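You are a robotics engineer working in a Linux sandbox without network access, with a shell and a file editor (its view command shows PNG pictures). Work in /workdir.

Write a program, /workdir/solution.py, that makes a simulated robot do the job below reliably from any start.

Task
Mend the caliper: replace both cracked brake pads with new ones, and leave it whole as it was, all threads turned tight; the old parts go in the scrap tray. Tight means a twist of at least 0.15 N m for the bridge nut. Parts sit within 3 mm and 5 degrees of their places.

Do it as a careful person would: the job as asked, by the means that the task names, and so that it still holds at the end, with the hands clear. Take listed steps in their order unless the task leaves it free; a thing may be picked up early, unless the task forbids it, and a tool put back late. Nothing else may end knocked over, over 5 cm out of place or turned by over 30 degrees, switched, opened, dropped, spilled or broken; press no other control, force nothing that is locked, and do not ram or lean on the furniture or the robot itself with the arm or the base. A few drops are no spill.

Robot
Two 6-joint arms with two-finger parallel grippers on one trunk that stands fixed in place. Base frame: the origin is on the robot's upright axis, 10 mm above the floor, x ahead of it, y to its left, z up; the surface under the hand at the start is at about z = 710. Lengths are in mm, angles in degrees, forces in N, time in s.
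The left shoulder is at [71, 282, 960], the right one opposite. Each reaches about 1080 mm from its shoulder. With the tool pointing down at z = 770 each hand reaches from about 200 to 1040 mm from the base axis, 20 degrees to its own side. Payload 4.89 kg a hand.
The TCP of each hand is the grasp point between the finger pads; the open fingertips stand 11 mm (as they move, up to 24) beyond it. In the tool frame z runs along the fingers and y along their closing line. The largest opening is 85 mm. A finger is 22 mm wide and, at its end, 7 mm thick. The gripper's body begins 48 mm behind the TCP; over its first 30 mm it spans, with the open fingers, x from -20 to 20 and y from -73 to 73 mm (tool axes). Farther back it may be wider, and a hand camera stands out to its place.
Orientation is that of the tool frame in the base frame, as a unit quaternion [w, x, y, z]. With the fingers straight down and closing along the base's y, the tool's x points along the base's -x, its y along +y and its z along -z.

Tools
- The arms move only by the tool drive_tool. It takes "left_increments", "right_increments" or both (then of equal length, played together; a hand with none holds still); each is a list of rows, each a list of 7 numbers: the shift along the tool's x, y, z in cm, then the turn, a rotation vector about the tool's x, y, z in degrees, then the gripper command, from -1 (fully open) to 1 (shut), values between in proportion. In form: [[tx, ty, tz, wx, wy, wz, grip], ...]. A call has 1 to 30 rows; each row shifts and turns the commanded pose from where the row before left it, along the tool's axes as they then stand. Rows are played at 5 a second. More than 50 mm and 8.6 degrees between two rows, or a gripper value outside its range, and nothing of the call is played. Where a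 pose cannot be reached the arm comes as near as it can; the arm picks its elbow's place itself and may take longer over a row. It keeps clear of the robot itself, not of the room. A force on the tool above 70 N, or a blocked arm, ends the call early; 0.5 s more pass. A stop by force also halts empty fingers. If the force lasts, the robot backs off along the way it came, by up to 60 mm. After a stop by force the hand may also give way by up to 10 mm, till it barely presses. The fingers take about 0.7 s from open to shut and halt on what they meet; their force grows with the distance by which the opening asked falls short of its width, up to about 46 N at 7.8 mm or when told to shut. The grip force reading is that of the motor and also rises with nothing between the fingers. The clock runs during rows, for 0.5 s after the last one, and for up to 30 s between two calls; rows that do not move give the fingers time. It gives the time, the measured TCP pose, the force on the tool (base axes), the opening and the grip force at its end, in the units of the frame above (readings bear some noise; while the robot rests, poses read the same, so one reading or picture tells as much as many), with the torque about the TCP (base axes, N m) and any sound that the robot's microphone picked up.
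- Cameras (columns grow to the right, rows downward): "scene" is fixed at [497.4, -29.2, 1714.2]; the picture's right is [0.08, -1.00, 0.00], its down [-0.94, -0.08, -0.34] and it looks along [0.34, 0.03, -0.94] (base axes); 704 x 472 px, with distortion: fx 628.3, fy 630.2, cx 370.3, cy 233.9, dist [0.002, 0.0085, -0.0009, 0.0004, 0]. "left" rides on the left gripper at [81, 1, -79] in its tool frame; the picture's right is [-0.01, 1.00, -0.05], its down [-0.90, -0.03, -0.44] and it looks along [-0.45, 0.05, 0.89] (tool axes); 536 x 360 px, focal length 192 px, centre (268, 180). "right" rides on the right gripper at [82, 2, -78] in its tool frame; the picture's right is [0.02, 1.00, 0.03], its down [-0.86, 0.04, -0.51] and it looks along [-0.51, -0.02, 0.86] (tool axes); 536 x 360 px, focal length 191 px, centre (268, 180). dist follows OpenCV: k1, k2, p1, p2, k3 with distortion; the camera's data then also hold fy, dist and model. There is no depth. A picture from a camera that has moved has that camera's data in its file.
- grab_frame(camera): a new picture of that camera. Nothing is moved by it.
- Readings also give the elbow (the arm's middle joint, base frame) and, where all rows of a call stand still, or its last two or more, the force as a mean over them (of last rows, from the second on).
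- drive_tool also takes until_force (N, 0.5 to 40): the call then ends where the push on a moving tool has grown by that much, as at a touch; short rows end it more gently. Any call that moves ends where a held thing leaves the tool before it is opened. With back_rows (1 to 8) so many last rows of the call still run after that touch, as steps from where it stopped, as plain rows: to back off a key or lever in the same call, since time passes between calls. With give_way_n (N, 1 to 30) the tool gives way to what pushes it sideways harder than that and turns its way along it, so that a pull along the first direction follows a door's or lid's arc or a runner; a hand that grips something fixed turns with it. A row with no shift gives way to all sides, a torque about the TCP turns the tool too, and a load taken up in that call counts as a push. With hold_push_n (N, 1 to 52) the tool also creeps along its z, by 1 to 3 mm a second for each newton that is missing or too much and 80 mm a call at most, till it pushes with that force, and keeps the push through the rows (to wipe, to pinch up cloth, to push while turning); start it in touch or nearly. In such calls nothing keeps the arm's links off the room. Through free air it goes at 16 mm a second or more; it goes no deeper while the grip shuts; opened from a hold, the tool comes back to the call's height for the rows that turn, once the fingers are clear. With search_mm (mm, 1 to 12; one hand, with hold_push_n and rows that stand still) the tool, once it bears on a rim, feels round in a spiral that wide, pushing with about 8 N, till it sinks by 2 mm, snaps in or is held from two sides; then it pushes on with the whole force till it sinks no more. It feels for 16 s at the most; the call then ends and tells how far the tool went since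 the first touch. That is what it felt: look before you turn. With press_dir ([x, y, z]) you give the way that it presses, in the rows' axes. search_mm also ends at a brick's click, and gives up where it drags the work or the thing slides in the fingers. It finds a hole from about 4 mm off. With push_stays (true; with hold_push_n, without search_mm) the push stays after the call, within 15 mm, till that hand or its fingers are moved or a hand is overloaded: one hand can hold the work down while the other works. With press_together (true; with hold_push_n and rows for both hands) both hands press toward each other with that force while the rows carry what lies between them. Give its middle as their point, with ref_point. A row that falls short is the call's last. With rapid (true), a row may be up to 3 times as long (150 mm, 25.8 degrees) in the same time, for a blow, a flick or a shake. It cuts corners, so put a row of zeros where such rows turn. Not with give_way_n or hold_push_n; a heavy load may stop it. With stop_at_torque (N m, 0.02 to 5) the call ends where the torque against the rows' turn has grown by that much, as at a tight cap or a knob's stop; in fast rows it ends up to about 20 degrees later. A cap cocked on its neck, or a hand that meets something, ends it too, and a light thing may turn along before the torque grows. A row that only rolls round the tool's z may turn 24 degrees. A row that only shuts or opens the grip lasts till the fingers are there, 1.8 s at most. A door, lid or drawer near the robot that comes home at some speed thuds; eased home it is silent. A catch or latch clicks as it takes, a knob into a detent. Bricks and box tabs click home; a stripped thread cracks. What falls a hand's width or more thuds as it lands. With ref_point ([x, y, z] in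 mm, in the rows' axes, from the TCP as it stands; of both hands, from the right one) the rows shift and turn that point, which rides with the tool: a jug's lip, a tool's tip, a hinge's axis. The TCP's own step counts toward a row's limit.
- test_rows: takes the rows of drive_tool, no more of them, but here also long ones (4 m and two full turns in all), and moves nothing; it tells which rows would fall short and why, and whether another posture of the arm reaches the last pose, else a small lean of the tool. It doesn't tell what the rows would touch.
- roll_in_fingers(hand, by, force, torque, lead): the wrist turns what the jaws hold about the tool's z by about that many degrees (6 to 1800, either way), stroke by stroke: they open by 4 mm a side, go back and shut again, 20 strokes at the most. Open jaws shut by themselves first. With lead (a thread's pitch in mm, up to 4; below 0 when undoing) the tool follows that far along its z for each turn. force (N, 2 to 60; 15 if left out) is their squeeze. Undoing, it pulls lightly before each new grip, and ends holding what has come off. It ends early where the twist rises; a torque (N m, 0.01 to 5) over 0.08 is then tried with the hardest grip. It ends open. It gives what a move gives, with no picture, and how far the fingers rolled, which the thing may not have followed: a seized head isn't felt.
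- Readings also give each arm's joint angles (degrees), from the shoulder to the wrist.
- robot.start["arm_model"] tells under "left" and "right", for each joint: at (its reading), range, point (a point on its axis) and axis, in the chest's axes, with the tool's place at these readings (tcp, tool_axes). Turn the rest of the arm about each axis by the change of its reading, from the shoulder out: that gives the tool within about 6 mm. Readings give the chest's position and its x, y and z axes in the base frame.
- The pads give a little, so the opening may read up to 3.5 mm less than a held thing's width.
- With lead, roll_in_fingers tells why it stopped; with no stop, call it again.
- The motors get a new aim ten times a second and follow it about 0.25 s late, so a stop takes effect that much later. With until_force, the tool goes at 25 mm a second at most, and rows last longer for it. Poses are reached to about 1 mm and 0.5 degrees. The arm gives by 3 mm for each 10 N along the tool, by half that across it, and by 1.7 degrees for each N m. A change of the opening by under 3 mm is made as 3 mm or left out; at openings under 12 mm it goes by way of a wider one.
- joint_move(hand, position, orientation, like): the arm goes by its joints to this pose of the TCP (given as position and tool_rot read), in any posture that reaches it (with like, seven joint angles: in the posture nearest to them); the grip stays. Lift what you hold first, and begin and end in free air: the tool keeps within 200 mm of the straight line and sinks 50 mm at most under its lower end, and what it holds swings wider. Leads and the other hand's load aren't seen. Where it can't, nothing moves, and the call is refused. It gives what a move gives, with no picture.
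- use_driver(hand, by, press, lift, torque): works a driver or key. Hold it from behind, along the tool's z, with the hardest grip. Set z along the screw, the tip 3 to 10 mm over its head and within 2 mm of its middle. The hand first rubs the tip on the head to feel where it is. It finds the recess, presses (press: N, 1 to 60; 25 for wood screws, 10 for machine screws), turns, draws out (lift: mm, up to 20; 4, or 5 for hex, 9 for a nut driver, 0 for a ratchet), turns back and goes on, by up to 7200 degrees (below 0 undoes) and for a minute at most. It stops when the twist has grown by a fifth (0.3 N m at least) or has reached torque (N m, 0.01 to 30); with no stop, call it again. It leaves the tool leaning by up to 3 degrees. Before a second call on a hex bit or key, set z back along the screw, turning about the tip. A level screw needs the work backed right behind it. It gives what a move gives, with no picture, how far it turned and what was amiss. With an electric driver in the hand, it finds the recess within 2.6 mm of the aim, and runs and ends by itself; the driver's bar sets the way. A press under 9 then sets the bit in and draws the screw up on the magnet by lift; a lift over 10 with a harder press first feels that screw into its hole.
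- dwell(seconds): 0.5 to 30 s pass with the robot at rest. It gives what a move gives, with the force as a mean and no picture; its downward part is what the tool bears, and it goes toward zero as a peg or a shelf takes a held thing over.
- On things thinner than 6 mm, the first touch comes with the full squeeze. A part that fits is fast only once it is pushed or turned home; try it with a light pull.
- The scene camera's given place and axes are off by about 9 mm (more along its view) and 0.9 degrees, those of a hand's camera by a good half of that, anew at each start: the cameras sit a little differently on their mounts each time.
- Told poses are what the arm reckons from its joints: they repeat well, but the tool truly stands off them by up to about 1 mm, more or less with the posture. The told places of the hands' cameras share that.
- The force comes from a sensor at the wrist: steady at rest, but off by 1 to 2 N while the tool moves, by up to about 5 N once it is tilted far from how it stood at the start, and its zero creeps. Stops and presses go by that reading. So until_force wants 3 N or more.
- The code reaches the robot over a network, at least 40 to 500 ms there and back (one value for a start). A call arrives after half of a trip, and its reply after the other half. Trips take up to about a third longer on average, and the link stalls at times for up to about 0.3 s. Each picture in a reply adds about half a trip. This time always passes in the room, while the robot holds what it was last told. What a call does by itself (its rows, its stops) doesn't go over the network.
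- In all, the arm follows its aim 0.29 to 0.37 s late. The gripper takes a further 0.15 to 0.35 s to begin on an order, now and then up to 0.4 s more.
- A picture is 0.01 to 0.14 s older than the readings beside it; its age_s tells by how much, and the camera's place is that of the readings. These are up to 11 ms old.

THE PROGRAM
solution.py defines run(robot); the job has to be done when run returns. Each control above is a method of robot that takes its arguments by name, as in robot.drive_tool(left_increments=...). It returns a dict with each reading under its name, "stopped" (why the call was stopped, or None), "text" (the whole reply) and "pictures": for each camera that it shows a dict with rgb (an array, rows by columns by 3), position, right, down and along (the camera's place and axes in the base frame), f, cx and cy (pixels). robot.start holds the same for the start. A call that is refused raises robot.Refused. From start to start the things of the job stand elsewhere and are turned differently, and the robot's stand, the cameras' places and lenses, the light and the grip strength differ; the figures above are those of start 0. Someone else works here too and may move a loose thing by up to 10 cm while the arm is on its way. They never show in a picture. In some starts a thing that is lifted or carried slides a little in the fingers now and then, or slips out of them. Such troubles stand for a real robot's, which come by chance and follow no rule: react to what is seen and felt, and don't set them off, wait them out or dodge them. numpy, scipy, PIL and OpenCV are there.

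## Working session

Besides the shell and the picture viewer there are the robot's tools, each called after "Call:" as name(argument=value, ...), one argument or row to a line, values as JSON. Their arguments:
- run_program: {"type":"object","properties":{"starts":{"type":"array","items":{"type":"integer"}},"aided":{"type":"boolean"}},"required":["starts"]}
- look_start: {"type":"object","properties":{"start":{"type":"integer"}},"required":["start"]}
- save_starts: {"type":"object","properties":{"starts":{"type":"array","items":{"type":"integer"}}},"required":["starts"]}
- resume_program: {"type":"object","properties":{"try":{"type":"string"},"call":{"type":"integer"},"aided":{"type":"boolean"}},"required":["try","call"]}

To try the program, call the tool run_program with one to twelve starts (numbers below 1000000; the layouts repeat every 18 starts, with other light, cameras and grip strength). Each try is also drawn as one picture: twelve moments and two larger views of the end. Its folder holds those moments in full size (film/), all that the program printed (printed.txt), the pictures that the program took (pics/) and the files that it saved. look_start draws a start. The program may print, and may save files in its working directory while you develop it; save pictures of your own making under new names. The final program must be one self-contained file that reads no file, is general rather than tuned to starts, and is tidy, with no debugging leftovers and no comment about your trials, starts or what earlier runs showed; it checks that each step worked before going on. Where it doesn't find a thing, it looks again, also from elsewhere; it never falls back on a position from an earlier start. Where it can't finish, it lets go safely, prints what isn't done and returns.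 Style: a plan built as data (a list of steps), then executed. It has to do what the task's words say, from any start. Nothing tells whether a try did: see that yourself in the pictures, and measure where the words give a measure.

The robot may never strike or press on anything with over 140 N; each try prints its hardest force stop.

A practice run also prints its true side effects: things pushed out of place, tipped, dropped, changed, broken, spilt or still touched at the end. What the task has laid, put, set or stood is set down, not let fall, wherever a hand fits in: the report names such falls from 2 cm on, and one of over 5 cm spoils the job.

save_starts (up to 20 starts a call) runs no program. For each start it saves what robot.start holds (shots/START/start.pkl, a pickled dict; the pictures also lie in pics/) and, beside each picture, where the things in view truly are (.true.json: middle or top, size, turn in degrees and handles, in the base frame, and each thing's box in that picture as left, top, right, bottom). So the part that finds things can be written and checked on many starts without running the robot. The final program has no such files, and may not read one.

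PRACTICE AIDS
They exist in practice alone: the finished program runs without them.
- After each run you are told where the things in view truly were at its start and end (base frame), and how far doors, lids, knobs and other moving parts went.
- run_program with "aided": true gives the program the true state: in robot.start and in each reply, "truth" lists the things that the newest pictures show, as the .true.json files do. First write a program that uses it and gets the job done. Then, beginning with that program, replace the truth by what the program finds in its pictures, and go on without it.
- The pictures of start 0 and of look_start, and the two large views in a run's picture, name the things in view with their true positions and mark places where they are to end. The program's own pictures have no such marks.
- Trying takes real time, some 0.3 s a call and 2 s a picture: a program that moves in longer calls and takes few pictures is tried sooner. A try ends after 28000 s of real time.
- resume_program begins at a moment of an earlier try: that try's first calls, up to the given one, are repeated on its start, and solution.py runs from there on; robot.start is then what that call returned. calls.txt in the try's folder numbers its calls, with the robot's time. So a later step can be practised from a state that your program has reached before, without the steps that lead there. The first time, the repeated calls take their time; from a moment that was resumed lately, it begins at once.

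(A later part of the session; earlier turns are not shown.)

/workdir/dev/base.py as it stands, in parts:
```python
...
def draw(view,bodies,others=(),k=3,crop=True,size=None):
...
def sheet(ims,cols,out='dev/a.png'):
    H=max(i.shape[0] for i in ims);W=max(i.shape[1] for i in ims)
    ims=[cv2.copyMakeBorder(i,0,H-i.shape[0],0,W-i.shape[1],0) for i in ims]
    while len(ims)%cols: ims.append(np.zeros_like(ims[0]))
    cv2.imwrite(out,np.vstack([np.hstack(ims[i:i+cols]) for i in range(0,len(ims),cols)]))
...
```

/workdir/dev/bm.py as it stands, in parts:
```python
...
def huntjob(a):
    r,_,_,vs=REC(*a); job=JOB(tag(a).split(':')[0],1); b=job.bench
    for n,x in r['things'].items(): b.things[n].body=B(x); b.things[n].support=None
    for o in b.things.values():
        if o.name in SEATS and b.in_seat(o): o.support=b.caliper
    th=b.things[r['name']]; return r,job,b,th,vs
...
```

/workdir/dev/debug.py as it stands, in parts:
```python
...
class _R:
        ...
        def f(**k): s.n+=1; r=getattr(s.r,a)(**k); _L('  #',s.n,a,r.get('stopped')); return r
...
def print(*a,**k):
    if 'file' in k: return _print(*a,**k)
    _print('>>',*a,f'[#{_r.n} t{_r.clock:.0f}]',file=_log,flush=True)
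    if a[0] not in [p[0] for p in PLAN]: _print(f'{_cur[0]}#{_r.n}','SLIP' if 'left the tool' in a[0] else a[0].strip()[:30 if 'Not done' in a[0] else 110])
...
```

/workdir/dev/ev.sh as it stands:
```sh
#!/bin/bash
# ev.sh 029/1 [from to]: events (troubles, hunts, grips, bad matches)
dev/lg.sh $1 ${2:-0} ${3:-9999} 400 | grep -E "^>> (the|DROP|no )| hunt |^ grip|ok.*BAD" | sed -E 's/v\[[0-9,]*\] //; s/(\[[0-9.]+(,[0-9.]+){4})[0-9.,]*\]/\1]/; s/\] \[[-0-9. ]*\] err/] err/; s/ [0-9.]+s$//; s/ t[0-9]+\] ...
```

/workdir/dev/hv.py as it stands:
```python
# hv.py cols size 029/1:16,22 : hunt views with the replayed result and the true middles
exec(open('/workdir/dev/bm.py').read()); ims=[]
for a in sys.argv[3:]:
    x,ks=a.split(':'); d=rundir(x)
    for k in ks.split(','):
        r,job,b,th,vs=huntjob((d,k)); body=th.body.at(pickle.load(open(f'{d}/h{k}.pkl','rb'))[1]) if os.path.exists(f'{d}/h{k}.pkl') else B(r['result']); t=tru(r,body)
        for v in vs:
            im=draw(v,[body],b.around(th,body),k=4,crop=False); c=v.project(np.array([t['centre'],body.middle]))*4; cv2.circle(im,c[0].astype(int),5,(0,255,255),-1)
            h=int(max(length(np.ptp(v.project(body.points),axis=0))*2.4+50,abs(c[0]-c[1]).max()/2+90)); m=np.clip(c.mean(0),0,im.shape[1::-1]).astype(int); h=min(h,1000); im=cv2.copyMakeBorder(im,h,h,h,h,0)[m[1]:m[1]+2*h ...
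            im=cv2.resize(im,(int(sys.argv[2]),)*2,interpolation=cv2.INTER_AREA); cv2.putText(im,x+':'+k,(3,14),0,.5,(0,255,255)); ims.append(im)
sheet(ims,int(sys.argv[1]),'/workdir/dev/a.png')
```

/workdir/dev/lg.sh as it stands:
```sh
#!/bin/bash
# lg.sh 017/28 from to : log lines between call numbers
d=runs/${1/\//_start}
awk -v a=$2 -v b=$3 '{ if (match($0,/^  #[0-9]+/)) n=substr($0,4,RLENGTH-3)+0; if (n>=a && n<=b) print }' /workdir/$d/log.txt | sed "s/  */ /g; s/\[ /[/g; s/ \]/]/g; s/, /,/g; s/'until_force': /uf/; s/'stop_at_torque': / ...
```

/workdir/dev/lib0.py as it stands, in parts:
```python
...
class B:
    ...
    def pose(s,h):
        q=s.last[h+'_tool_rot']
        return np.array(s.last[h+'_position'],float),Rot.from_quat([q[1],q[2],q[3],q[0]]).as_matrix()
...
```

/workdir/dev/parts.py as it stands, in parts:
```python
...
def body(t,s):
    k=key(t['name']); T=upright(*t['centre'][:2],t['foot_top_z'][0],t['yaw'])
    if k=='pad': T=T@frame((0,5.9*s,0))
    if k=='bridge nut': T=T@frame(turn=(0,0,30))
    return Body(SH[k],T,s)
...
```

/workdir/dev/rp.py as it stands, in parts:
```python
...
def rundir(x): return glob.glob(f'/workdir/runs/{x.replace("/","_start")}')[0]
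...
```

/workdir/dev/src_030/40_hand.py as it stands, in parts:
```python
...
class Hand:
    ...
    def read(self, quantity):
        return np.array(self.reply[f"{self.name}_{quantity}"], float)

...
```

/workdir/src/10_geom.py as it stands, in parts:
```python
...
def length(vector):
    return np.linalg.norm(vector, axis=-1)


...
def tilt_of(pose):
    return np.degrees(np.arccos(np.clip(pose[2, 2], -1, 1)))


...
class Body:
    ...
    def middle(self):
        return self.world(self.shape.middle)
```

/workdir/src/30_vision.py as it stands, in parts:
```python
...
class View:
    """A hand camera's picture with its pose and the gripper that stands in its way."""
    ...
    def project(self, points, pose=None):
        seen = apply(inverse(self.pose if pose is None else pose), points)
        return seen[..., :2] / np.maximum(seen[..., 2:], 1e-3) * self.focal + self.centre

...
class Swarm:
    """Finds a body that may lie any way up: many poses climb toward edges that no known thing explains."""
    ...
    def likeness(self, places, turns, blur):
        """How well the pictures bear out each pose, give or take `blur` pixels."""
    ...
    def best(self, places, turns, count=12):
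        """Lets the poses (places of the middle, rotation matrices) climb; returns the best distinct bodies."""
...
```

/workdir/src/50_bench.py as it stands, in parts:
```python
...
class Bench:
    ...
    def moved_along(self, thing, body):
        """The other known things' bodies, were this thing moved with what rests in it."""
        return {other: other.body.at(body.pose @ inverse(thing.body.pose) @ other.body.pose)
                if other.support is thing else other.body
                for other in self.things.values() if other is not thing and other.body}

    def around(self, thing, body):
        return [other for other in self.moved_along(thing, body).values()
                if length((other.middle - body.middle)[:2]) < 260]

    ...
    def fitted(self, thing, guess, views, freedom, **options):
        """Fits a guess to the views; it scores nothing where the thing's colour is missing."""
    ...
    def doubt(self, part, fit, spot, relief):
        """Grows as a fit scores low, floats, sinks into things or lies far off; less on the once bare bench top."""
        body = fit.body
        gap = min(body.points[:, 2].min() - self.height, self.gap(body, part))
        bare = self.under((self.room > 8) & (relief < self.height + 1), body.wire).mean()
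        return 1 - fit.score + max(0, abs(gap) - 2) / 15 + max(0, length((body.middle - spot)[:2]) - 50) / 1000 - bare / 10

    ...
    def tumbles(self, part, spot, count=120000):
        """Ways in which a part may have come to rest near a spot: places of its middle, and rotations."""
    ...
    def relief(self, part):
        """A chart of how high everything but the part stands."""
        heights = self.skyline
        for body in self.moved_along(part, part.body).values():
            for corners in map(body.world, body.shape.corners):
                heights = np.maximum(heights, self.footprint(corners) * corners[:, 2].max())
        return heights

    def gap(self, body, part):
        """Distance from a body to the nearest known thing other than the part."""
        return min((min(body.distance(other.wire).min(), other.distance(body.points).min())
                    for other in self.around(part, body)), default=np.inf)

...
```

```bash
cd /workdir && dev/ev.sh 032/1 0 225; dev/lg.sh 032/1 190 200 130; dev/ev.sh 032/8 0 290; K=$(dev/ev.sh 032/8 233 245 | grep hunt | head -1 | awk '{print substr($1,2)}'); python dev/hv.py 6 300 032/8:$K; cp dev/a.png dev/b.png; python dev/rp.py 3 536 032/1:v$(dev/lg.sh 032/1 180 195 | grep " m" | head -1 | sed 's/.*v\[\([0-9]*\).*/\1/'),v201; python - <<'E'
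import cv2,numpy as np
a,b=cv2.imread('/workdir/dev/a.png'),cv2.imread('/workdir/dev/b.png')[:,:900]; b=cv2.copyMakeBorder(b,0,a.shape[0]-300,0,0,0); cv2.imwrite('/workdir/dev/a.png',np.hstack([a[:,:1072],b]))
E
```

```text
>> DROP left nut 16/23 [#92]
 m11 hunt left nut ok [-0.02,0.92] err [0 0.1 0.2] yaw 0.1 tilt 0.0/0 None
>> DROP spring 12/33 [#195]
 m30 hunt spring NO [0.62,0.41] err [577.3 -115.5 825.4] yaw 1.2 tilt 0.0/0 BAD None
 m32 hunt spring NO [0.59,0.52] err [577.3 -115.5 825.4] yaw 1.2 tilt 0.0/0 BAD None
 m34 hunt spring NO [0.49,0.58] err [577.3 -115.5 825.4] yaw 1.2 tilt 0.0/0 BAD None
 m36 hunt spring NO [0.48,0.52] err [577.3 -115.5 825.4] yaw 1.2 tilt 0.0/0 BAD None
 m38 hunt spring NO [0.51,0.5] err [577.3 -115.5 825.4] yaw 1.2 tilt 0.0/0 BAD None
 m40 hunt spring NO [0.5,0.52] err [577.3 -115.5 825.4] yaw 1.2 tilt 0.0/0 BAD None
>> the spring is not found [#219]
 #191 t438 l n4 d[0.6 0.1 10.5] g51 p [818.4,47.7,842.5] F [0.1,0.0,-0.6] Mz 0.01 w 51.2 0.1 
 #192 t440 l n11 d[0 0 22] g51 {uf5} p [819.0,47.1,820.1] F [0.2,0.0,-0.3] Mz 0.01 w 51.2 0.1 
 #193 t442 l n3 g34 p [818.8,47.1,820.4] F [0.0,0.0,-0.5] Mz -0.01 w 40.0 49.5 
 #194 t445 l n8 d[0 0 -30.9] g34 {uf30} p [818.8,47.0,851.0] F [0.1,0.0,-1.4] Mz -0.01 w 40.0 50.1 
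 #195 t448 l n15 d[49.3 81.8 -7.3] wz-93 g48 p [844.5,151.5,859.2] F [0.3,-0.2,-0.8] Mz 0.0 w 47.6 0.0 
>> DROP spring 12/33 [#195 t448]
 #196 t450 l n3 g56 p [844.6,151.6,859.1] F [0.4,-0.2,-0.9] Mz 0.0 w 55.6 0.1 heard: thud
 #197 t452 l n5 d[0 0 -25] g56 {uf30} p [844.2,151.4,883.6] F [-0.1,0.1,-1.2] Mz 0.0 w 55.6 0.0 
 #198 t453 l n3 g56 p [844.2,151.5,883.4] F [-0.1,0.2,-0.6] Mz -0.01 w 55.6 0.0 
 #199 t459 l n23 d[14.6 -9.1 -17.1] wz135 g85 p [824.5,160.6,901.0] F [-0.2,-0.3,-0.5] Mz -0.01 w 85.2 0.0 
>> DROP bridge 15/27 [#178]
 m24 hunt bridge ok [-0.01,0.97] err [-0.3 -0.3 -0.3] yaw 0.3 tilt 0.0/0 None
>> DROP spring 1/23 [#197]
 m30 hunt spring ok [0.13,0.87] err [-0.2 0.3 0.1] yaw -0.4 tilt 0.5/0 caliper
>> DROP near old pad 8/26 [#233]
 m42 hunt near old pad NO [0.74,0.63] err [-48 -79 99.5] yaw -137.4 tilt 14.0/0 BAD None
 m44 hunt near old pad NO [0.69,0.58] err [-48 -79 99.5] yaw -137.4 tilt 14.0/0 BAD None
 m46 hunt near old pad NO [0.8,0.24] err [-48 -79 99.5] yaw -137.4 tilt 14.0/0 BAD None
>> the near old pad is not found [#251]
 m48 hunt near old pad NO [0.55,0.53] err [-48 -79 99.5] yaw -137.4 tilt 14.0/0 BAD None
 m50 hunt near old pad NO [0.58,0.52] err [-48 -79 99.5] yaw -137.4 tilt 14.0/0 BAD None
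 m52 hunt near old pad NO [0.63,0.49] err [-48 -79 99.5] yaw -137.4 tilt 14.0/0 BAD None
>> the near old pad is not found [#269]
 m54 hunt near old pad NO [0.68,0.35] err [-48 -79 99.5] yaw -137.4 tilt 14.0/0 BAD None
 m56 hunt near old pad NO [0.77,0.38] err [-48 -79 99.5] yaw -137.4 tilt 14.0/0 BAD None
 m58 hunt near old pad NO [0.77,0.47] err [-48 -79 99.5] yaw -137.4 tilt 14.0/0 BAD None
>> the near old pad is not found [#287]Traceback (most recent call last):
  File "/workdir/dev/rp.py", line 17, in <module>
    if k[0]=='v': im=[draw(V(d,k[1:]),[],size=int(sys.argv[2]))]
                           ~^^^^^^^^^
  File "/workdir/dev/rp.py", line 3, in V
    r=pickle.load(open(f'{d}/v{i}.pkl','rb')); v=View(r['picture'],r['pose'],[Body(gripper_shape(round(r['w'])),r['tool'])],r['palette']); v.id=i; v.tool=r['tool']; return v
                  ~~~~^^^^^^^^^^^^^^^^^^^^^^
FileNotFoundError: [Errno 2] No such file or directory: '/workdir/runs/032_start1/v.pkl'
```

View /workdir/dev/a.png

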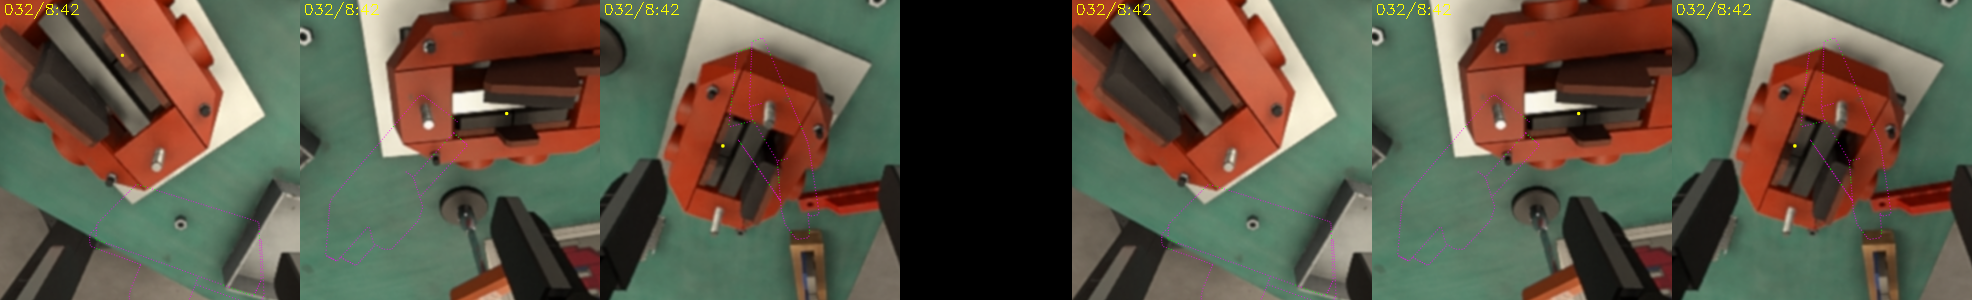

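```bash
cd /workdir && cat > dev/t3.py <<'E'
exec(open('/workdir/dev/bm.py').read()); ims=[]
x,k='032/8','42'
r,job,b,th,vs=huntjob((rundir(x),k)); C=[]; T=[t for t in r['truth'] if t['name']=='cracked brake pad' and t['tilt']>5][0]; print(T,r['spot'])
S=Swarm(th.body,vs,[*b.moved_along(th,th.body).values()],View.is_thing,b.random)
n=60000; G=S.best(T['centre']+b.random.normal(0,1,(n,3)),Rotation.random(n).as_matrix())
F=sorted([b.fitted(th,g,vs,(2,2,2,6,2,2)) for g in G],key=lambda f:length(f.body.middle-T['centre'])); f=F[0]
L=lambda g:[round(float(S.likeness(g.middle[None],g.pose[None,:3,:3],bl)[0]),2) for bl in (5,2.5,1)]
print(f.score,f.body.middle-T['centre'],tilt_of(f.body.pose),b.doubt(th,f,r['spot'],b.relief(th)),b.gap(f.body,th),L(f.body))
for g in S.best(*b.tumbles(th,r['spot']))[:5]: print(L(g),g.middle-T['centre'],round(b.gap(g,th)))
for v,D in zip(vs,S.distances):
    im=np.clip(255*(v.rgb[...,::-1]/255)**.7,0,255).astype(np.uint8); c=v.project(np.array(T['centre'],float)).astype(int); h=75
    im[D.min(0)<.5]=(0,255,0); ims+=[draw(v,[f.body],b.around(th,f.body),k=4,size=300),cv2.resize(cv2.copyMakeBorder(im,h,h,h,h,0)[c[1]:c[1]+2*h,c[0]:c[0]+2*h],None,fx=2,fy=2,interpolation=0)]
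sheet(ims,6,'/workdir/dev/a.png')
E
python dev/t3.py
```

```text
{'name': 'cracked brake pad', 'centre': [677.0, 60.0, 784.0], 'size': [89.0, 17.0, 73.0], 'yaw': 77.0, 'tilt': 68, 'foot_top_z': [729.0, 839.0], 'handles': [[681.0, 85.0, 794.0]]} [659.02 -47.96 792.29]
0.7335871323998469 [ 0.31  0.53 -0.01] 68.68252270240934 0.32642657953408755 -0.5667983875396237 [2.18, 1.9, 1.45]
[1.53, 1.35, 1.18] [ 16.91 -56.34 -37.04] -18
[1.57, 1.39, 1.17] [ 48.04 -40.07 -21.23] -13
[1.47, 1.3, 1.13] [165.55 -85.27  38.49] 61
[1.6, 1.35, 1.12] [  0.02   6.57 -23.82] -11
[1.41, 1.26, 1.12] [187.95 -90.7   43.33] 62
```

View /workdir/dev/a.png

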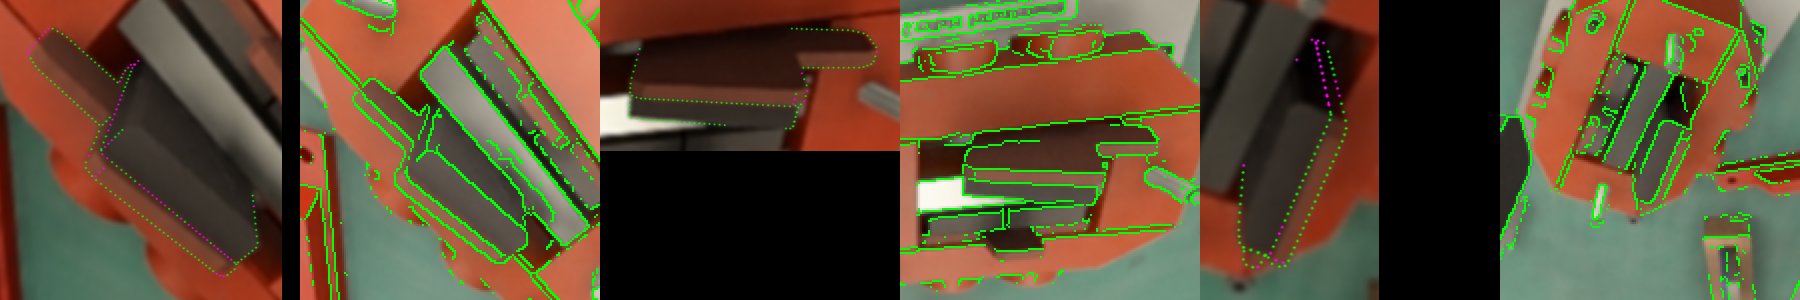

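```bash
cd /workdir && wc src/*.py && cat src/10_geom.py src/20_shapes.py src/30_vision.py
```

```text
  187   683  6141 src/10_geom.py
   87   702  4921 src/20_shapes.py
  339  2032 18125 src/30_vision.py
  156   798  7187 src/40_hand.py
  338  2344 19442 src/50_bench.py
  582  3259 28944 src/60_job.py
   54   232  2030 src/70_plan.py
 1743 10050 86790 total
import copy
import functools
import itertools
from dataclasses import dataclass, replace

import cv2
import numpy as np
from scipy import ndimage
from scipy.spatial import ConvexHull
from scipy.spatial.transform import Rotation

# --------------------------------------------------------------------------------------
# Geometry. Poses are 4x4 matrices, lengths are in mm and angles in degrees.
# --------------------------------------------------------------------------------------

UP = np.array([0.0, 0.0, 1.0])
SIGNS = (-1, 1)


def frame(shift=(0, 0, 0), turn=(0, 0, 0)):
    pose = np.eye(4)
    pose[:3, :3] = cv2.Rodrigues(np.radians(np.asarray(turn, float)))[0]
    pose[:3, 3] = shift
    return pose


def upright(x, y, z, yaw):
    return frame((x, y, z), (0, 0, yaw))


def raised(pose, height):
    return frame(height * UP) @ pose


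def inverse(pose):
    return np.linalg.inv(pose)


def apply(pose, points):
    return np.asarray(points, float) @ pose[:3, :3].T + pose[:3, 3]


def twist(pose):
    """Shift and rotation vector of a pose: the reverse of frame()."""
    return np.r_[pose[:3, 3], Rotation.from_matrix(pose[:3, :3]).as_rotvec(degrees=True)]


def between(a, b):
    """Twist that leads from pose a to pose b, in the axes of a."""
    return twist(inverse(a) @ b)


def nudged(pose, step):
    return pose @ frame(step[:3], step[3:6])


def length(vector):
    return np.linalg.norm(vector, axis=-1)


def symmetries(period):
    return [upright(0, 0, 0, yaw) for yaw in range(0, 360, period)]


def yaw_of(pose):
    return np.degrees(np.arctan2(pose[1, 0], pose[0, 0]))


def tilt_of(pose):
    return np.degrees(np.arccos(np.clip(pose[2, 2], -1, 1)))


def wrapped(angle, period=360):
    return (angle + period / 2) % period - period / 2


def box(xs, ys, zs):
    return list(itertools.product(xs, ys, zs))


def slab(half_profile, *ys):
    """Corners of an x-z profile, mirrored in x, at each of the given y."""
    return [(s * x, y, z) for x, z in half_profile for s in SIGNS for y in ys]


def ring(x, y, z, radius, sides=12):
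    angles = np.arange(sides) * 2 * np.pi / sides
    return [(x + radius * np.cos(a), y + radius * np.sin(a), z) for a in angles]


def post(x, y, radius, low, high, sides=12):
    return ring(x, y, low, radius, sides) + ring(x, y, high, radius, sides)


def loop(corners):
    return list(zip(corners, corners[1:] + corners[:1]))


def rectangle(x, y, z):
    return [(x, y, z), (-x, y, z), (-x, -y, z), (x, -y, z)]


class Shape:
    """A union of convex solids, each given as (material, corners).

    Pictures are matched against the outline of the `solids`, where two materials meet, and
    against the `lines`. The `screens` only hide what lies behind them.
    """

    def __init__(self, solids=(), lines=(), screens=()):
        self.materials, self.corners, planes, edges = [], [], [], list(lines)
        for number, (material, corners) in enumerate([*solids, *screens]):
            hull = ConvexHull(corners)
            self.materials.append(material)
            self.corners.append(hull.points[hull.vertices])
            planes.append(np.unique(hull.equations.round(6), axis=0))
            if number < len(solids):
                for face, side in np.ndindex(hull.neighbors.shape):
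                    other = hull.neighbors[face, side]
                    if face < other and hull.equations[face, :3] @ hull.equations[other, :3] < 0.9999:
                        edges.append(hull.points[np.delete(hull.simplices[face], side)])
        self.planes = np.vstack(planes)
        self.first_plane = np.cumsum([0] + [len(p) for p in planes[:-1]])
        self.edges = np.array(edges, float).reshape(-1, 2, 3)
        self.line_count = len(lines)
        self.points = np.vstack(self.corners)
        self.middle = (self.points.min(0) + self.points.max(0)) / 2
        self.wire = np.vstack([self.points] + [np.linspace(a, b, int(length(b - a) / 5))
                                               for a, b in self.edges])

    def cast(self, origin, rays):
        """Where each ray enters each solid, in ray lengths; inf where it misses."""
        slope = rays @ self.planes[:, :3].T + 1e-12
        cross = -(self.planes[:, :3] @ origin + self.planes[:, 3]) / slope
        enter = np.maximum.reduceat(np.where(slope < 0, cross, 0), self.first_plane, axis=1)
        leave = np.minimum.reduceat(np.where(slope > 0, cross, np.inf), self.first_plane, axis=1)
        return np.where(enter < leave, enter, np.inf)

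    def distance(self, points):
        """A lower bound of each point's distance from the shape; negative inside."""
        heights = points @ self.planes[:, :3].T + self.planes[:, 3]
        return np.maximum.reduceat(heights, self.first_plane, axis=1).min(1)


class Body:
    """A shape at a pose, scaled by `size` (one factor, or one for each axis)."""

    def __init__(self, shape, pose, size=1.0):
        self.shape, self.pose, self.size = shape, pose, np.ones(3) * size

    def at(self, pose):
        return Body(self.shape, pose, self.size)

    def world(self, points):
        return apply(self.pose, np.asarray(points, float) * self.size)

    def local(self, points):
        return apply(inverse(self.pose), points) / self.size

    def turned(self, turn):
        return self.at(frame(self.middle, turn) @ frame(-self.middle) @ self.pose)

    def settled(self):
        """This body turned onto the face of its hull that is nearest to level."""
        normals = ConvexHull(self.points).equations[:, :3]
        axis = np.cross(normals[normals[:, 2].argmin()], -UP)
        return self.turned(axis / (length(axis) + 1e-12) * np.degrees(np.arcsin(length(axis))))

    def distance(self, points):
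        return self.shape.distance(self.local(points)) * self.size[0]

    def resting_on(self, height):
        return self.at(raised(self.pose, height - self.points[:, 2].min()))

    @property
    def points(self):
        return self.world(self.shape.points)

    @property
    def wire(self):
        return self.world(self.shape.wire)

    @property
    def middle(self):
        return self.world(self.shape.middle)


# --------------------------------------------------------------------------------------
# Shapes at their nominal size: x runs along a thing and z up from its foot.
# --------------------------------------------------------------------------------------

STUD_X, STUD_TOP = 68.0, 98.0
PITCH, THREAD_LENGTH = 1.25, 6.6
TRAY_FLOOR, RACK_FLOOR = 4.0, 6.5


def caliper_shape(housing_only=False):
    solids = []
    screens = [("plate", box((-115, 115), (-84.7, 84.7), (0, 6.8))),
               ("housing", box((-48, 48), (-30, 30), (7, 17.8))), ("disc", box((-48, 48), (-10.5, 10.5), (7, 66)))]
    for s in SIGNS:
        solids.append(("housing", slab([(88.3, 72.3), (96.3, 37), (88, 7)], s * 30)
                       + slab([(58, 63.8), (71.3, 45.5), (58, 20)], s * 57.9)))
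        end = [(48, 69.5), (88.3, 69.5), (96.3, 37), (88, 7), (48, 7)]
        solids.append(("housing", [(s * x, y, z) for x, z in end for y in (-30.1, 30.1)]))
        piston = post(s * 24.1, 42.3, 19.5, 50, 69.7, 20)
        solids += [("housing", [(x, side * y, z) for x, z, y in piston]) for side in SIGNS]
        screens += [("stud", post(s * STUD_X, 0, 3.9, 69, STUD_TOP, 8)),
                    ("fitting", post(62, s * 46, 7, 66, 86, 6)),
                    ("fitting", post(s * 78, -45, 16, 0, 30, 6))]
    lines = loop(rectangle(115, 84.7, 6.8)) + [box([s * 48], (-27, 27), [69.5]) for s in SIGNS]
    return Shape(solids, [] if housing_only else lines, screens)


def stud_holes(z, radius):
    return [edge for s in SIGNS for edge in loop(ring(s * STUD_X, 0, z, radius))]


def open_box(material, x, y, height, floor, inner_y, ribs):
    walls = [box((-x, x), (s * inner_y, s * y), (0, height)) for s in SIGNS]
    walls += [box(span, (-y, y), (0, height)) for span in ribs]
    return [(material, corners) for corners in walls + [box((-x, x), (-y, y), (0, floor))]]


CALIPER = caliper_shape()
HOUSING = caliper_shape(housing_only=True)
NUT = Shape([("nut", post(0, 0, 7.65, 0, 11, 6))],
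            [edge for z in (0, 11) for edge in loop(ring(0, 0, z, 7.65, 6)) + loop(ring(0, 0, z, 4.15))]
            + [*zip(ring(0, 0, 0, 7.65, 6), ring(0, 0, 11, 7.65, 6))])
BRIDGE = Shape([("bridge", box((-81.9, 81.9), (-10.8, 10.8), (0, 12))),
                ("bridge", slab([(50, 12), (34, 28)], -7.15, 7.15))],
               stud_holes(0, 4.85) + stud_holes(12, 4.85) + [box((-34, 34), [s * 7.15], [28]) for s in SIGNS])
SPRING = Shape([("spring", box((-80, 80), (-10.8, 10.8), (0.3, 1.3))),
                ("spring", box((-42, 42), (-21, 21), (0, 1)))]
               + [("spring", box((-42, 42), (s * 20, s * 21), (0, 12))) for s in SIGNS],
               stud_holes(0.3, 5.05) + stud_holes(1.3, 5.05))
PAD = Shape([("backplate", slab([(42.5, 0), (45, 3.1), (45, 47.1), (42.5, 50.2)], -2.5, 2.5)),
             ("backplate", slab([(13.8, 50.2), (11.8, 70.5), (7.8, 74.3)], -2.5, 2.5)),
             ("lining", box((-40.2, 40.2), (-12.4, -2.5), (0, 49.6)) + box((-36.8, 36.8), [-14.6], (3.6, 45.7)))],
            [box([s * x], ys, [z]) for s in SIGNS
             for x, ys, z in ((45, (-2.5, 2.5), 47.1), (13.8, (-2.5, 2.5), 50.2), (40.2, (-12.4, -2.5), 49.6))])
RACK = Shape(open_box("wood", 115, 22, 24.3, RACK_FLOOR, 10, [(-115, -103), (-9, 9), (103, 115)]))
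TRAY = Shape(open_box("tray", 97, 74, 35, TRAY_FLOOR, 71.5, [(-97, -94.5), (94.5, 97)]),
             loop(rectangle(97, 74, 35)))
OPEN_FINGERS = Shape([("gripper", box((-9.1, 9.1), (s * 42.1, s * 50.1), [9.9])
                       + box((-14, 14), (s * 43.2, s * 47.4), [-26])) for s in SIGNS], (),
                     [("gripper", box((-9, 9), (s * 45, s * 60), (-40, -6))) for s in SIGNS]
                     + [("gripper", box((-20, 20), (-70, 70), (-40, -24)))])

WRIST = Shape([("arm", [(x, y, z) for x, z, y in post(0, 0, 55, -55, 55) + post(-100, 0, 55, -55, 55)]),
               ("arm", [(x, y, z) for x, z, y in post(-100, 0, 55, 55, 190)])])


def tip_reach(opening):
    """How far the fingertips stand beyond the TCP; they swing on a parallel linkage."""
    return np.sqrt(57 ** 2 - (opening / 2 - 6) ** 2) - 32.8


@functools.lru_cache(maxsize=None)
def gripper_shape(opening, with_camera=False):
    """The gripper in tool axes."""
    gap, tip = opening / 2, tip_reach(opening)
    pieces = [box((-38, 38), (-40, 40), (-90, -62)) + box((-22, 22), (-30, 30), [-47])]
    for s in SIGNS:
        pieces.append(box((-11.5, 11.5), (s * (gap - 0.3), s * (gap + 8)), [tip])
                      + box((-12, 12), (s * (gap - 0.3), s * (gap + 15)), [tip - 40]))
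        pieces.append(box((-15, 15), (s * gap, s * (gap + 27)), [tip - 36])
                      + box((-21, 21), (s * 5, s * (48 + opening / 3)), [-75]))
    if with_camera:
        pieces += [box((30, 110), (-24, 24), (-120, -62)), box((-20, 20), (-68, 68), (-90, -52)),
                   post(0, 0, 60, -290, -140)]
    return Shape([("gripper", corners) for corners in pieces])


# --------------------------------------------------------------------------------------
# Matching shapes against pictures
# --------------------------------------------------------------------------------------


def camera_pose(picture):
    pose = frame(picture["position"])
    axes = np.column_stack([picture["right"], picture["down"], picture["along"]])
    pose[:3, :3] = Rotation.from_matrix(axes).as_matrix()
    return pose


def chroma(rgb):
    logs = np.log(np.maximum(rgb, 0) + 8)
    return logs - logs.mean(-1, keepdims=True)


def filled_hull(pixels, shape):
    mask = np.zeros(shape, np.uint8)
    cv2.fillConvexPoly(mask, cv2.convexHull(np.clip(pixels, -1e4, 1e4).round().astype(np.int32)), 1)
    return mask > 0


def level_grid(centre, half_spans, cell):
    """Points of a level grid around `centre`; the first index runs along x."""
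    axes = [np.arange(-half, half + 1, cell) for half in half_spans]
    x, y = np.meshgrid(*axes, indexing="ij")
    return np.dstack([x, y, 0 * x]) + np.asarray(centre, float)


class View:
    """A hand camera's picture with its pose and the gripper that stands in its way."""

    def __init__(self, picture, pose, screens, palette):
        self.focal = picture["f"]
        self.centre = np.array([picture["cx"], picture["cy"]], float) - 0.5
        self.rgb = cv2.GaussianBlur(np.asarray(picture["rgb"], np.float32), (0, 0), 0.6)
        self.drawing = self.rgb  # the image in which edges are sought
        self.outer_edges_only = False
        self.pose, self.screens, self.palette = pose, screens, palette

    def is_red(self, rgb):
        return rgb[..., 0] > np.maximum(1.7 * rgb[..., 1], 1.5 * rgb[..., 2]) + 6

    def is_blue(self, rgb):
        tint = chroma(rgb) - self.palette[0]
        return (tint[..., 2] > np.maximum(tint[..., 0] + 0.25, tint[..., 1] + 0.15)) & self.is_thing(rgb)

    def is_tan(self, rgb):
        return ((chroma(rgb) - self.palette[0]) @ (1, 0, -1) > 0.1) & ~self.is_red(rgb)

    def is_thing(self, rgb):
        """Whether a colour differs from that of the bench top."""
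        grey, top = self.palette
        return length(chroma(rgb) - top - 0.15 * (top - grey)) > 0.55 * length(top - grey)

    def is_dull(self, rgb):
        return self.is_thing(rgb) & ~self.is_red(rgb)

    def is_plain(self, rgb):
        return self.is_thing(rgb) & ~self.is_blue(rgb)

    def project(self, points, pose=None):
        seen = apply(inverse(self.pose if pose is None else pose), points)
        return seen[..., :2] / np.maximum(seen[..., 2:], 1e-3) * self.focal + self.centre

    def rays(self, pixels):
        flat = (pixels - self.centre) / self.focal
        return np.concatenate([flat, np.ones_like(flat[..., :1])], -1) @ self.pose[:3, :3].T

    def contains(self, pixels, margin=3):
        return ((pixels > margin) & (pixels < np.array(self.rgb.shape[1::-1]) - 1 - margin)).all(-1)

    def colours(self, pixels, image=None):
        """Colours at a two-dimensional array of pixel positions."""
        return cv2.remap(self.rgb if image is None else image, np.clip(pixels, -1e4, 1e4).astype(np.float32),
                         None, cv2.INTER_CUBIC, borderMode=cv2.BORDER_REPLICATE)

    def hits(self, pixels, bodies):
        """Depth and material of what the model shows at each pixel."""
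        eye, rays = self.pose[:3, 3], self.rays(pixels)
        depths, names = [np.full((len(pixels), 1), 1e6)], ["background"]
        for body in [*bodies, *self.screens]:
            depths.append(body.shape.cast(body.local(eye), rays @ body.pose[:3, :3] / body.size))
            names += body.shape.materials
        depths = np.hstack(depths)
        return depths.min(1), np.array(names)[depths.argmin(1)]

    def colours_of(self, material, body, others=()):
        """Colours in the body's part of the picture where the model shows that material."""
        corners = np.clip(self.project(body.points), 0, self.rgb.shape[1::-1])
        pixels = np.array(list(itertools.product(*np.linspace(corners.min(0), corners.max(0), 24).T)))
        shown = self.contains(pixels) & (self.hits(pixels, [body, *others])[1] == material)
        return self.colours(pixels[None])[0][shown]

    def silhouette(self, mask):
        """This view with no edges but those of the mask."""
        view = copy.copy(self)
        view.drawing = cv2.GaussianBlur(np.dstack([mask * np.float32(60)] * 3), (0, 0), 0.8)
        return view

    def against_bench(self):
        """This view with no edges but those between things and the bench top."""
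        view = self.silhouette(self.is_thing(self.rgb))
        view.outer_edges_only = True
        return view

    def red_patch(self, body):
        """This view with nothing in it but the red patch at the body's place."""
        red = ndimage.binary_fill_holes(ndimage.binary_closing(self.is_red(self.rgb), iterations=2))
        patches = ndimage.label(red)[0]
        covered = patches[filled_hull(self.project(body.points), red.shape)]
        return self.silhouette(patches == np.bincount(covered, minlength=2)[1:].argmax() + 1)

    def outline(self, body, others=(), spacing=2.0):
        """Points on the body's visible edges (in its own axes), their normals in the picture, and their edges."""
        edges = body.shape.edges
        ends = self.project(body.world(edges))
        along = ends[:, 1] - ends[:, 0]
        counts = np.clip(np.round(length(along) / spacing + 0.2), 0, 60).astype(int)
        edge = np.repeat(np.arange(len(edges)), counts)
        share = (np.arange(len(edge)) - (np.cumsum(counts) - counts)[edge] + 0.5) / counts[edge]
        points = edges[edge, 0] + share[:, None] * (edges[edge, 1] - edges[edge, 0])
        normals = along[edge, ::-1] * (1, -1) / length(along[edge])[:, None]
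        pixels = self.project(body.world(points))
        depth = apply(inverse(self.pose), body.world(points))[:, 2]
        (near, first), (far, second) = [self.hits(pixels + s * 0.03 * normals, [body, *others])
                                        for s in SIGNS]
        keep = self.contains(pixels) & (np.maximum(near, far) > depth - 0.4)
        keep &= (first != second) | (edge < body.shape.line_count)
        if self.outer_edges_only:
            keep &= (first == "background") | (second == "background")
        return points[keep], normals[keep], edges[edge[keep]]

    def contrast(self, pixels, normals, reach):
        """Colour change across each edge point, at half-pixel offsets along its normal."""
        offsets = np.arange(-np.ceil(2 * reach) - 2, np.ceil(2 * reach) + 3) / 2
        across = pixels[:, None] + offsets[:, None] * normals[:, None]
        along = (normals[:, ::-1] * (-1, 1))[:, None]
        profile = np.mean([self.colours(across + k * along, self.drawing) for k in (-1, 0, 1)], 0)
        return offsets[1:-1], length(profile[:, 2:] - profile[:, :-2])

    def edges_near(self, pixels, normals, reach):
        """Offset and strength of the picture's edge next to each point."""
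        offsets, change = self.contrast(pixels, normals, reach)
        before, at, after = change[:, :-2], change[:, 1:-1], change[:, 2:]
        peaks = np.where((at >= before) & (at > after), at, 0)
        best = np.arange(len(at)), (peaks * np.exp(-(offsets[1:-1] / reach) ** 2)).argmax(1)
        bend = np.maximum(2 * at[best] - before[best] - after[best], 1e-6)
        fraction = np.clip((after[best] - before[best]) / bend / 4, -0.25, 0.25)
        return offsets[1:-1][best[1]] + fraction, peaks[best]


class Fit:
    """Moves a body until its edges lie on those of the views.

    `freedom` gives the expected error of the body's shift and turn (in its own axes, or those
    of `pivot`) and of its size (as a whole, then along x and y). With `mount`, the views' common
    camera error is found too. `score` is the share of the outline that the pictures bear out.
    """

    READING_NOISE = (0.15,) * 3 + (0.03,) * 3
    EDGE_NOISE, SHAPE_ERROR = 1.0, 0.7
    FAINT_EDGE = 7.0
    NEAR = (4, 3, 2, 1.5, 1.5)
    ROUGH = (12, 9, 7, 5, 4)
    FAR = ROUGH + NEAR[1:]

    def __init__(self, body, views, freedom, others=(), reaches=NEAR, mount=(0,) * 6, pivot=None):
        self.start, self.views = body, views
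        self.pivot = body.pose if pivot is None else pivot
        self.arm = inverse(self.pivot) @ body.pose
        noise = self.READING_NOISE if len(views) > 1 else (0,) * 6
        self.spread = np.r_[freedom, np.zeros(9 - len(freedom)), mount, np.tile(noise, len(views))]
        self.state = np.zeros(len(self.spread))
        for reach in reaches:
            self.step(others, reach)
        self.body = self.body_at(self.state)
        self.mount = frame(self.state[9:12], self.state[12:15])

    def body_at(self, state):
        size = self.start.size * (1 + state[6] + np.r_[state[7:9], 0])
        return Body(self.start.shape, nudged(self.pivot, state) @ self.arm, size)

    def pixels(self, state, number, points):
        view = self.views[number]
        eye = nudged(view.pose, state[9:15] + state[15 + 6 * number:21 + 6 * number])
        return view.project(self.body_at(state).world(points), eye)

    def step(self, others, reach):
        free = np.flatnonzero(self.spread)
        system = np.diag(1 / np.maximum(self.spread, 1e-9) ** 2)
        pull = -system @ self.state
        matched = total = 0
        for number, view in enumerate(self.views):
            points, normals, _ = view.outline(self.body_at(self.state), others)
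            if not len(points):
                continue
            pixels = self.pixels(self.state, number, points)
            offset, strength = view.edges_near(pixels, normals, reach)
            weight = np.clip(strength / self.FAINT_EDGE - 0.5, 0, 2) / 2
            weight /= (1 + (offset / (0.5 * reach)) ** 2) ** 2 * self.EDGE_NOISE ** 2
            used = [k for k in free if k < 15 or (k - 15) // 6 == number]
            moves = [self.pixels(self.state + 1e-4 * np.eye(len(pull))[k], number, points) for k in used]
            slopes = ((np.array(moves) - pixels) * normals).sum(-1) / 1e-4
            system[np.ix_(used, used)] += slopes * weight @ slopes.T
            pull[used] += slopes * weight @ offset
            leeway = max(0.6 * reach, self.SHAPE_ERROR * view.focal / length(self.start.middle - view.pose[:3, 3]))
            rarity = 1 / (((normals @ normals.T) ** 2).mean(1) + 0.15)  # short crosswise edges tell as much as long ones
            matched += rarity[(abs(offset) < leeway) & (strength > self.FAINT_EDGE)].sum() / rarity.mean()
            total += len(points)
        self.state[free] += np.linalg.solve(system[np.ix_(free, free)], pull[free])
        self.score = matched / max(total, 25)


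class Swarm:
    """Finds a body that may lie any way up: many poses climb toward edges that no known thing explains."""

    DIRECTIONS, POINTS = 12, 48
    UNSEEN = 0.3  # what a hidden point counts for, where one on an edge counts 1

    def __init__(self, body, views, known, colour, random):
        self.views, self.random = views, random
        self.centred = body.at(frame(-body.shape.middle * body.size))
        self.distances = [self.edge_distances(view, known, colour) for view in views]
        self.depths = [self.depth_map(view, known) for view in views]
        self.sides, self.points, self.tangents = map(np.array, zip(*self.aspects()))

    def aspects(self):
        """The body's outline as seen from all sides."""
        view = copy.copy(self.views[0])
        view.screens = []
        for turn in Rotation.random(300, random_state=0).as_rotvec(degrees=True):
            view.pose = frame(turn=turn) @ frame(-200 * UP)
            points, _, edges = view.outline(self.centred, spacing=1)
            chosen = np.linspace(0, len(points) - 1, self.POINTS).astype(int)
            along = edges[chosen, 1] - edges[chosen, 0]
            yield -view.pose[:3, 2], self.centred.world(points[chosen]), along / length(along)[:, None]

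    def direction(self, x, y):
        return np.round(np.arctan2(y, x) / np.pi * self.DIRECTIONS).astype(int) % self.DIRECTIONS

    def edge_distances(self, view, known, colour):
        """For each direction, how far each pixel is from an unexplained edge that runs that way."""
        slopes = np.array([cv2.Sobel(view.rgb, -1, *order) for order in ((1, 0), (0, 1))])
        x, y = np.take_along_axis(slopes, np.hypot(*slopes).argmax(-1)[None, ..., None], -1)[..., 0]
        edges = cv2.Canny(x.astype(np.int16), y.astype(np.int16), 24, 48, L2gradient=True)
        edges[~ndimage.binary_dilation(colour(view, view.rgb), iterations=2)] = 0
        layers = [edges * (abs(wrapped(self.direction(-y, x) - k, self.DIRECTIONS)) <= 1)
                  for k in range(self.DIRECTIONS)]
        for body in known:
            points, normals, _ = view.outline(body, [other for other in known if other is not body])
            for pixel, k in zip(view.project(body.world(points)), self.direction(-normals[:, 1], normals[:, 0])):
                for near in (k - 1, k, k + 1):
                    cv2.circle(layers[near % self.DIRECTIONS], pixel.round().astype(int), 2, 0, -1)
        return np.array([cv2.distanceTransform(255 - layer, cv2.DIST_L2, 3) for layer in layers])

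    def depth_map(self, view, known):
        """How far the known things are, at every fourth pixel."""
        rows, columns = np.mgrid[2:view.rgb.shape[0] + 2:4, 2:view.rgb.shape[1] + 2:4]
        return view.hits(np.column_stack([columns.ravel(), rows.ravel()]), known)[0].reshape(rows.shape)

    def likeness(self, places, turns, blur):
        """How well the pictures bear out each pose, give or take `blur` pixels."""
        total = 0
        for view, distances, depths in zip(self.views, self.distances, self.depths):
            eye, axes = view.pose[:3, 3], view.pose[:3, :3]
            side = (np.einsum("ni,nij->nj", eye - places, turns) @ self.sides.T).argmax(1)
            to_camera = turns.transpose(0, 2, 1) @ axes
            points = self.points[side] @ to_camera + ((places - eye) @ axes)[:, None]
            tangents = self.tangents[side] @ to_camera
            flat = points[..., :2] / np.maximum(points[..., 2:], 1)
            direction = self.direction(*np.moveaxis(tangents[..., :2] - flat * tangents[..., 2:], -1, 0))
            pixels = flat * view.focal + view.centre
            seen = view.contains(pixels)
            column, row = np.moveaxis((pixels + 0.5).astype(int), -1, 0) * seen
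            seen &= points[..., 2] < depths[row // 4, column // 4] + 8
            total += np.where(seen, np.exp(-distances[direction, row, column] / blur), self.UNSEEN).mean(1)
        return total

    def best(self, places, turns, count=12):
        """Lets the poses (places of the middle, rotation matrices) climb; returns the best distinct bodies."""
        agility = 3 / length(np.ptp(self.centred.points, axis=0) * (1 - np.eye(3)))
        scores = np.concatenate([self.likeness(places[k:k + 3000], turns[k:k + 3000], 5)
                                 for k in range(0, len(places), 3000)])
        for keep, blur in ((3000, 5), (1000, 3.5), (300, 2.5), (100, 1.5), (count, 1)):
            order = np.argsort(-scores)
            niches = np.column_stack([places / 10, turns[:, 2] * 2]).round()[order]
            kept = order[np.sort(np.unique(niches, axis=0, return_index=True)[1])[:keep]]
            places, turns = places[kept], turns[kept]
            scores = self.likeness(places, turns, blur)
            for _ in range(int(100 / blur)):
                shift, turn = self.random.normal(0, 0.7 * blur, (2, *places.shape)) * self.random.integers(
                    0, 2, (2, *places.shape))
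                trial = places + shift, turns @ Rotation.from_rotvec(agility * turn).as_matrix()
                new = self.likeness(*trial, blur)
                better = new > scores
                places[better], turns[better], scores[better] = trial[0][better], trial[1][better], new[better]
        turns = Rotation.from_matrix(turns).as_rotvec(degrees=True)
        return [self.centred.at(frame(places[k], turns[k]) @ self.centred.pose) for k in np.argsort(-scores)]


def coverage(views, colour, points):
    """For each point, how many of the views that see it show that colour there, and how many don't."""
    yes, no = np.zeros((2, *points.shape[:2]))
    for view in views:
        pixels = view.project(points)
        hidden = np.zeros(view.rgb.shape[:2], bool)
        for screen in view.screens:
            for corners in screen.shape.corners:
                hidden |= filled_hull(view.project(screen.world(corners)), hidden.shape)
        seen = view.contains(pixels)
        seen[seen] = ~hidden[tuple(pixels[seen].round().astype(int).T[::-1])]
        shown = colour(view, view.colours(pixels))
        yes, no = yes + (seen & shown), no + (seen & ~shown)
    return yes, no


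def footprint_matches(body, grid, filled, bare, count):
    """The body, shifted and turned to where its footprint is filled and its surroundings are bare."""
    cell = grid[1, 0, 0] - grid[0, 0, 0]
    outline = body.world(body.shape.edges.reshape(-1, 3)) - body.middle
    rim = int(4 + length(outline).max() / 8 / cell)
    half = int(length(outline).max() / cell) + rim + 1
    yaws, responses = range(0, 180, 6), []
    for yaw in yaws:
        inside = filled_hull(apply(upright(0, 0, 0, yaw), outline)[:, 1::-1] / cell + half, (2 * half + 1,) * 2)
        around = ndimage.binary_dilation(inside, iterations=rim) & ~inside
        responses.append(cv2.filter2D(np.float32(filled), -1, inside / inside.sum())
                         - 1.5 * cv2.filter2D(1 - np.float32(bare), -1, around / around.sum()))
    best, matches = np.max(responses, 0), []
    while len(matches) < count and best.max() > 0.25:
        peak = np.unravel_index(best.argmax(), best.shape)
        yaw = yaws[np.argmax([response[peak] for response in responses])]
        matches.append(body.at(upright(*grid[peak][:2], 0, yaw) @ frame(-body.middle * (1, 1, 0)) @ body.pose))
        best[length(grid - grid[peak]) < 0.6 * half * cell] = 0
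    return matches
```

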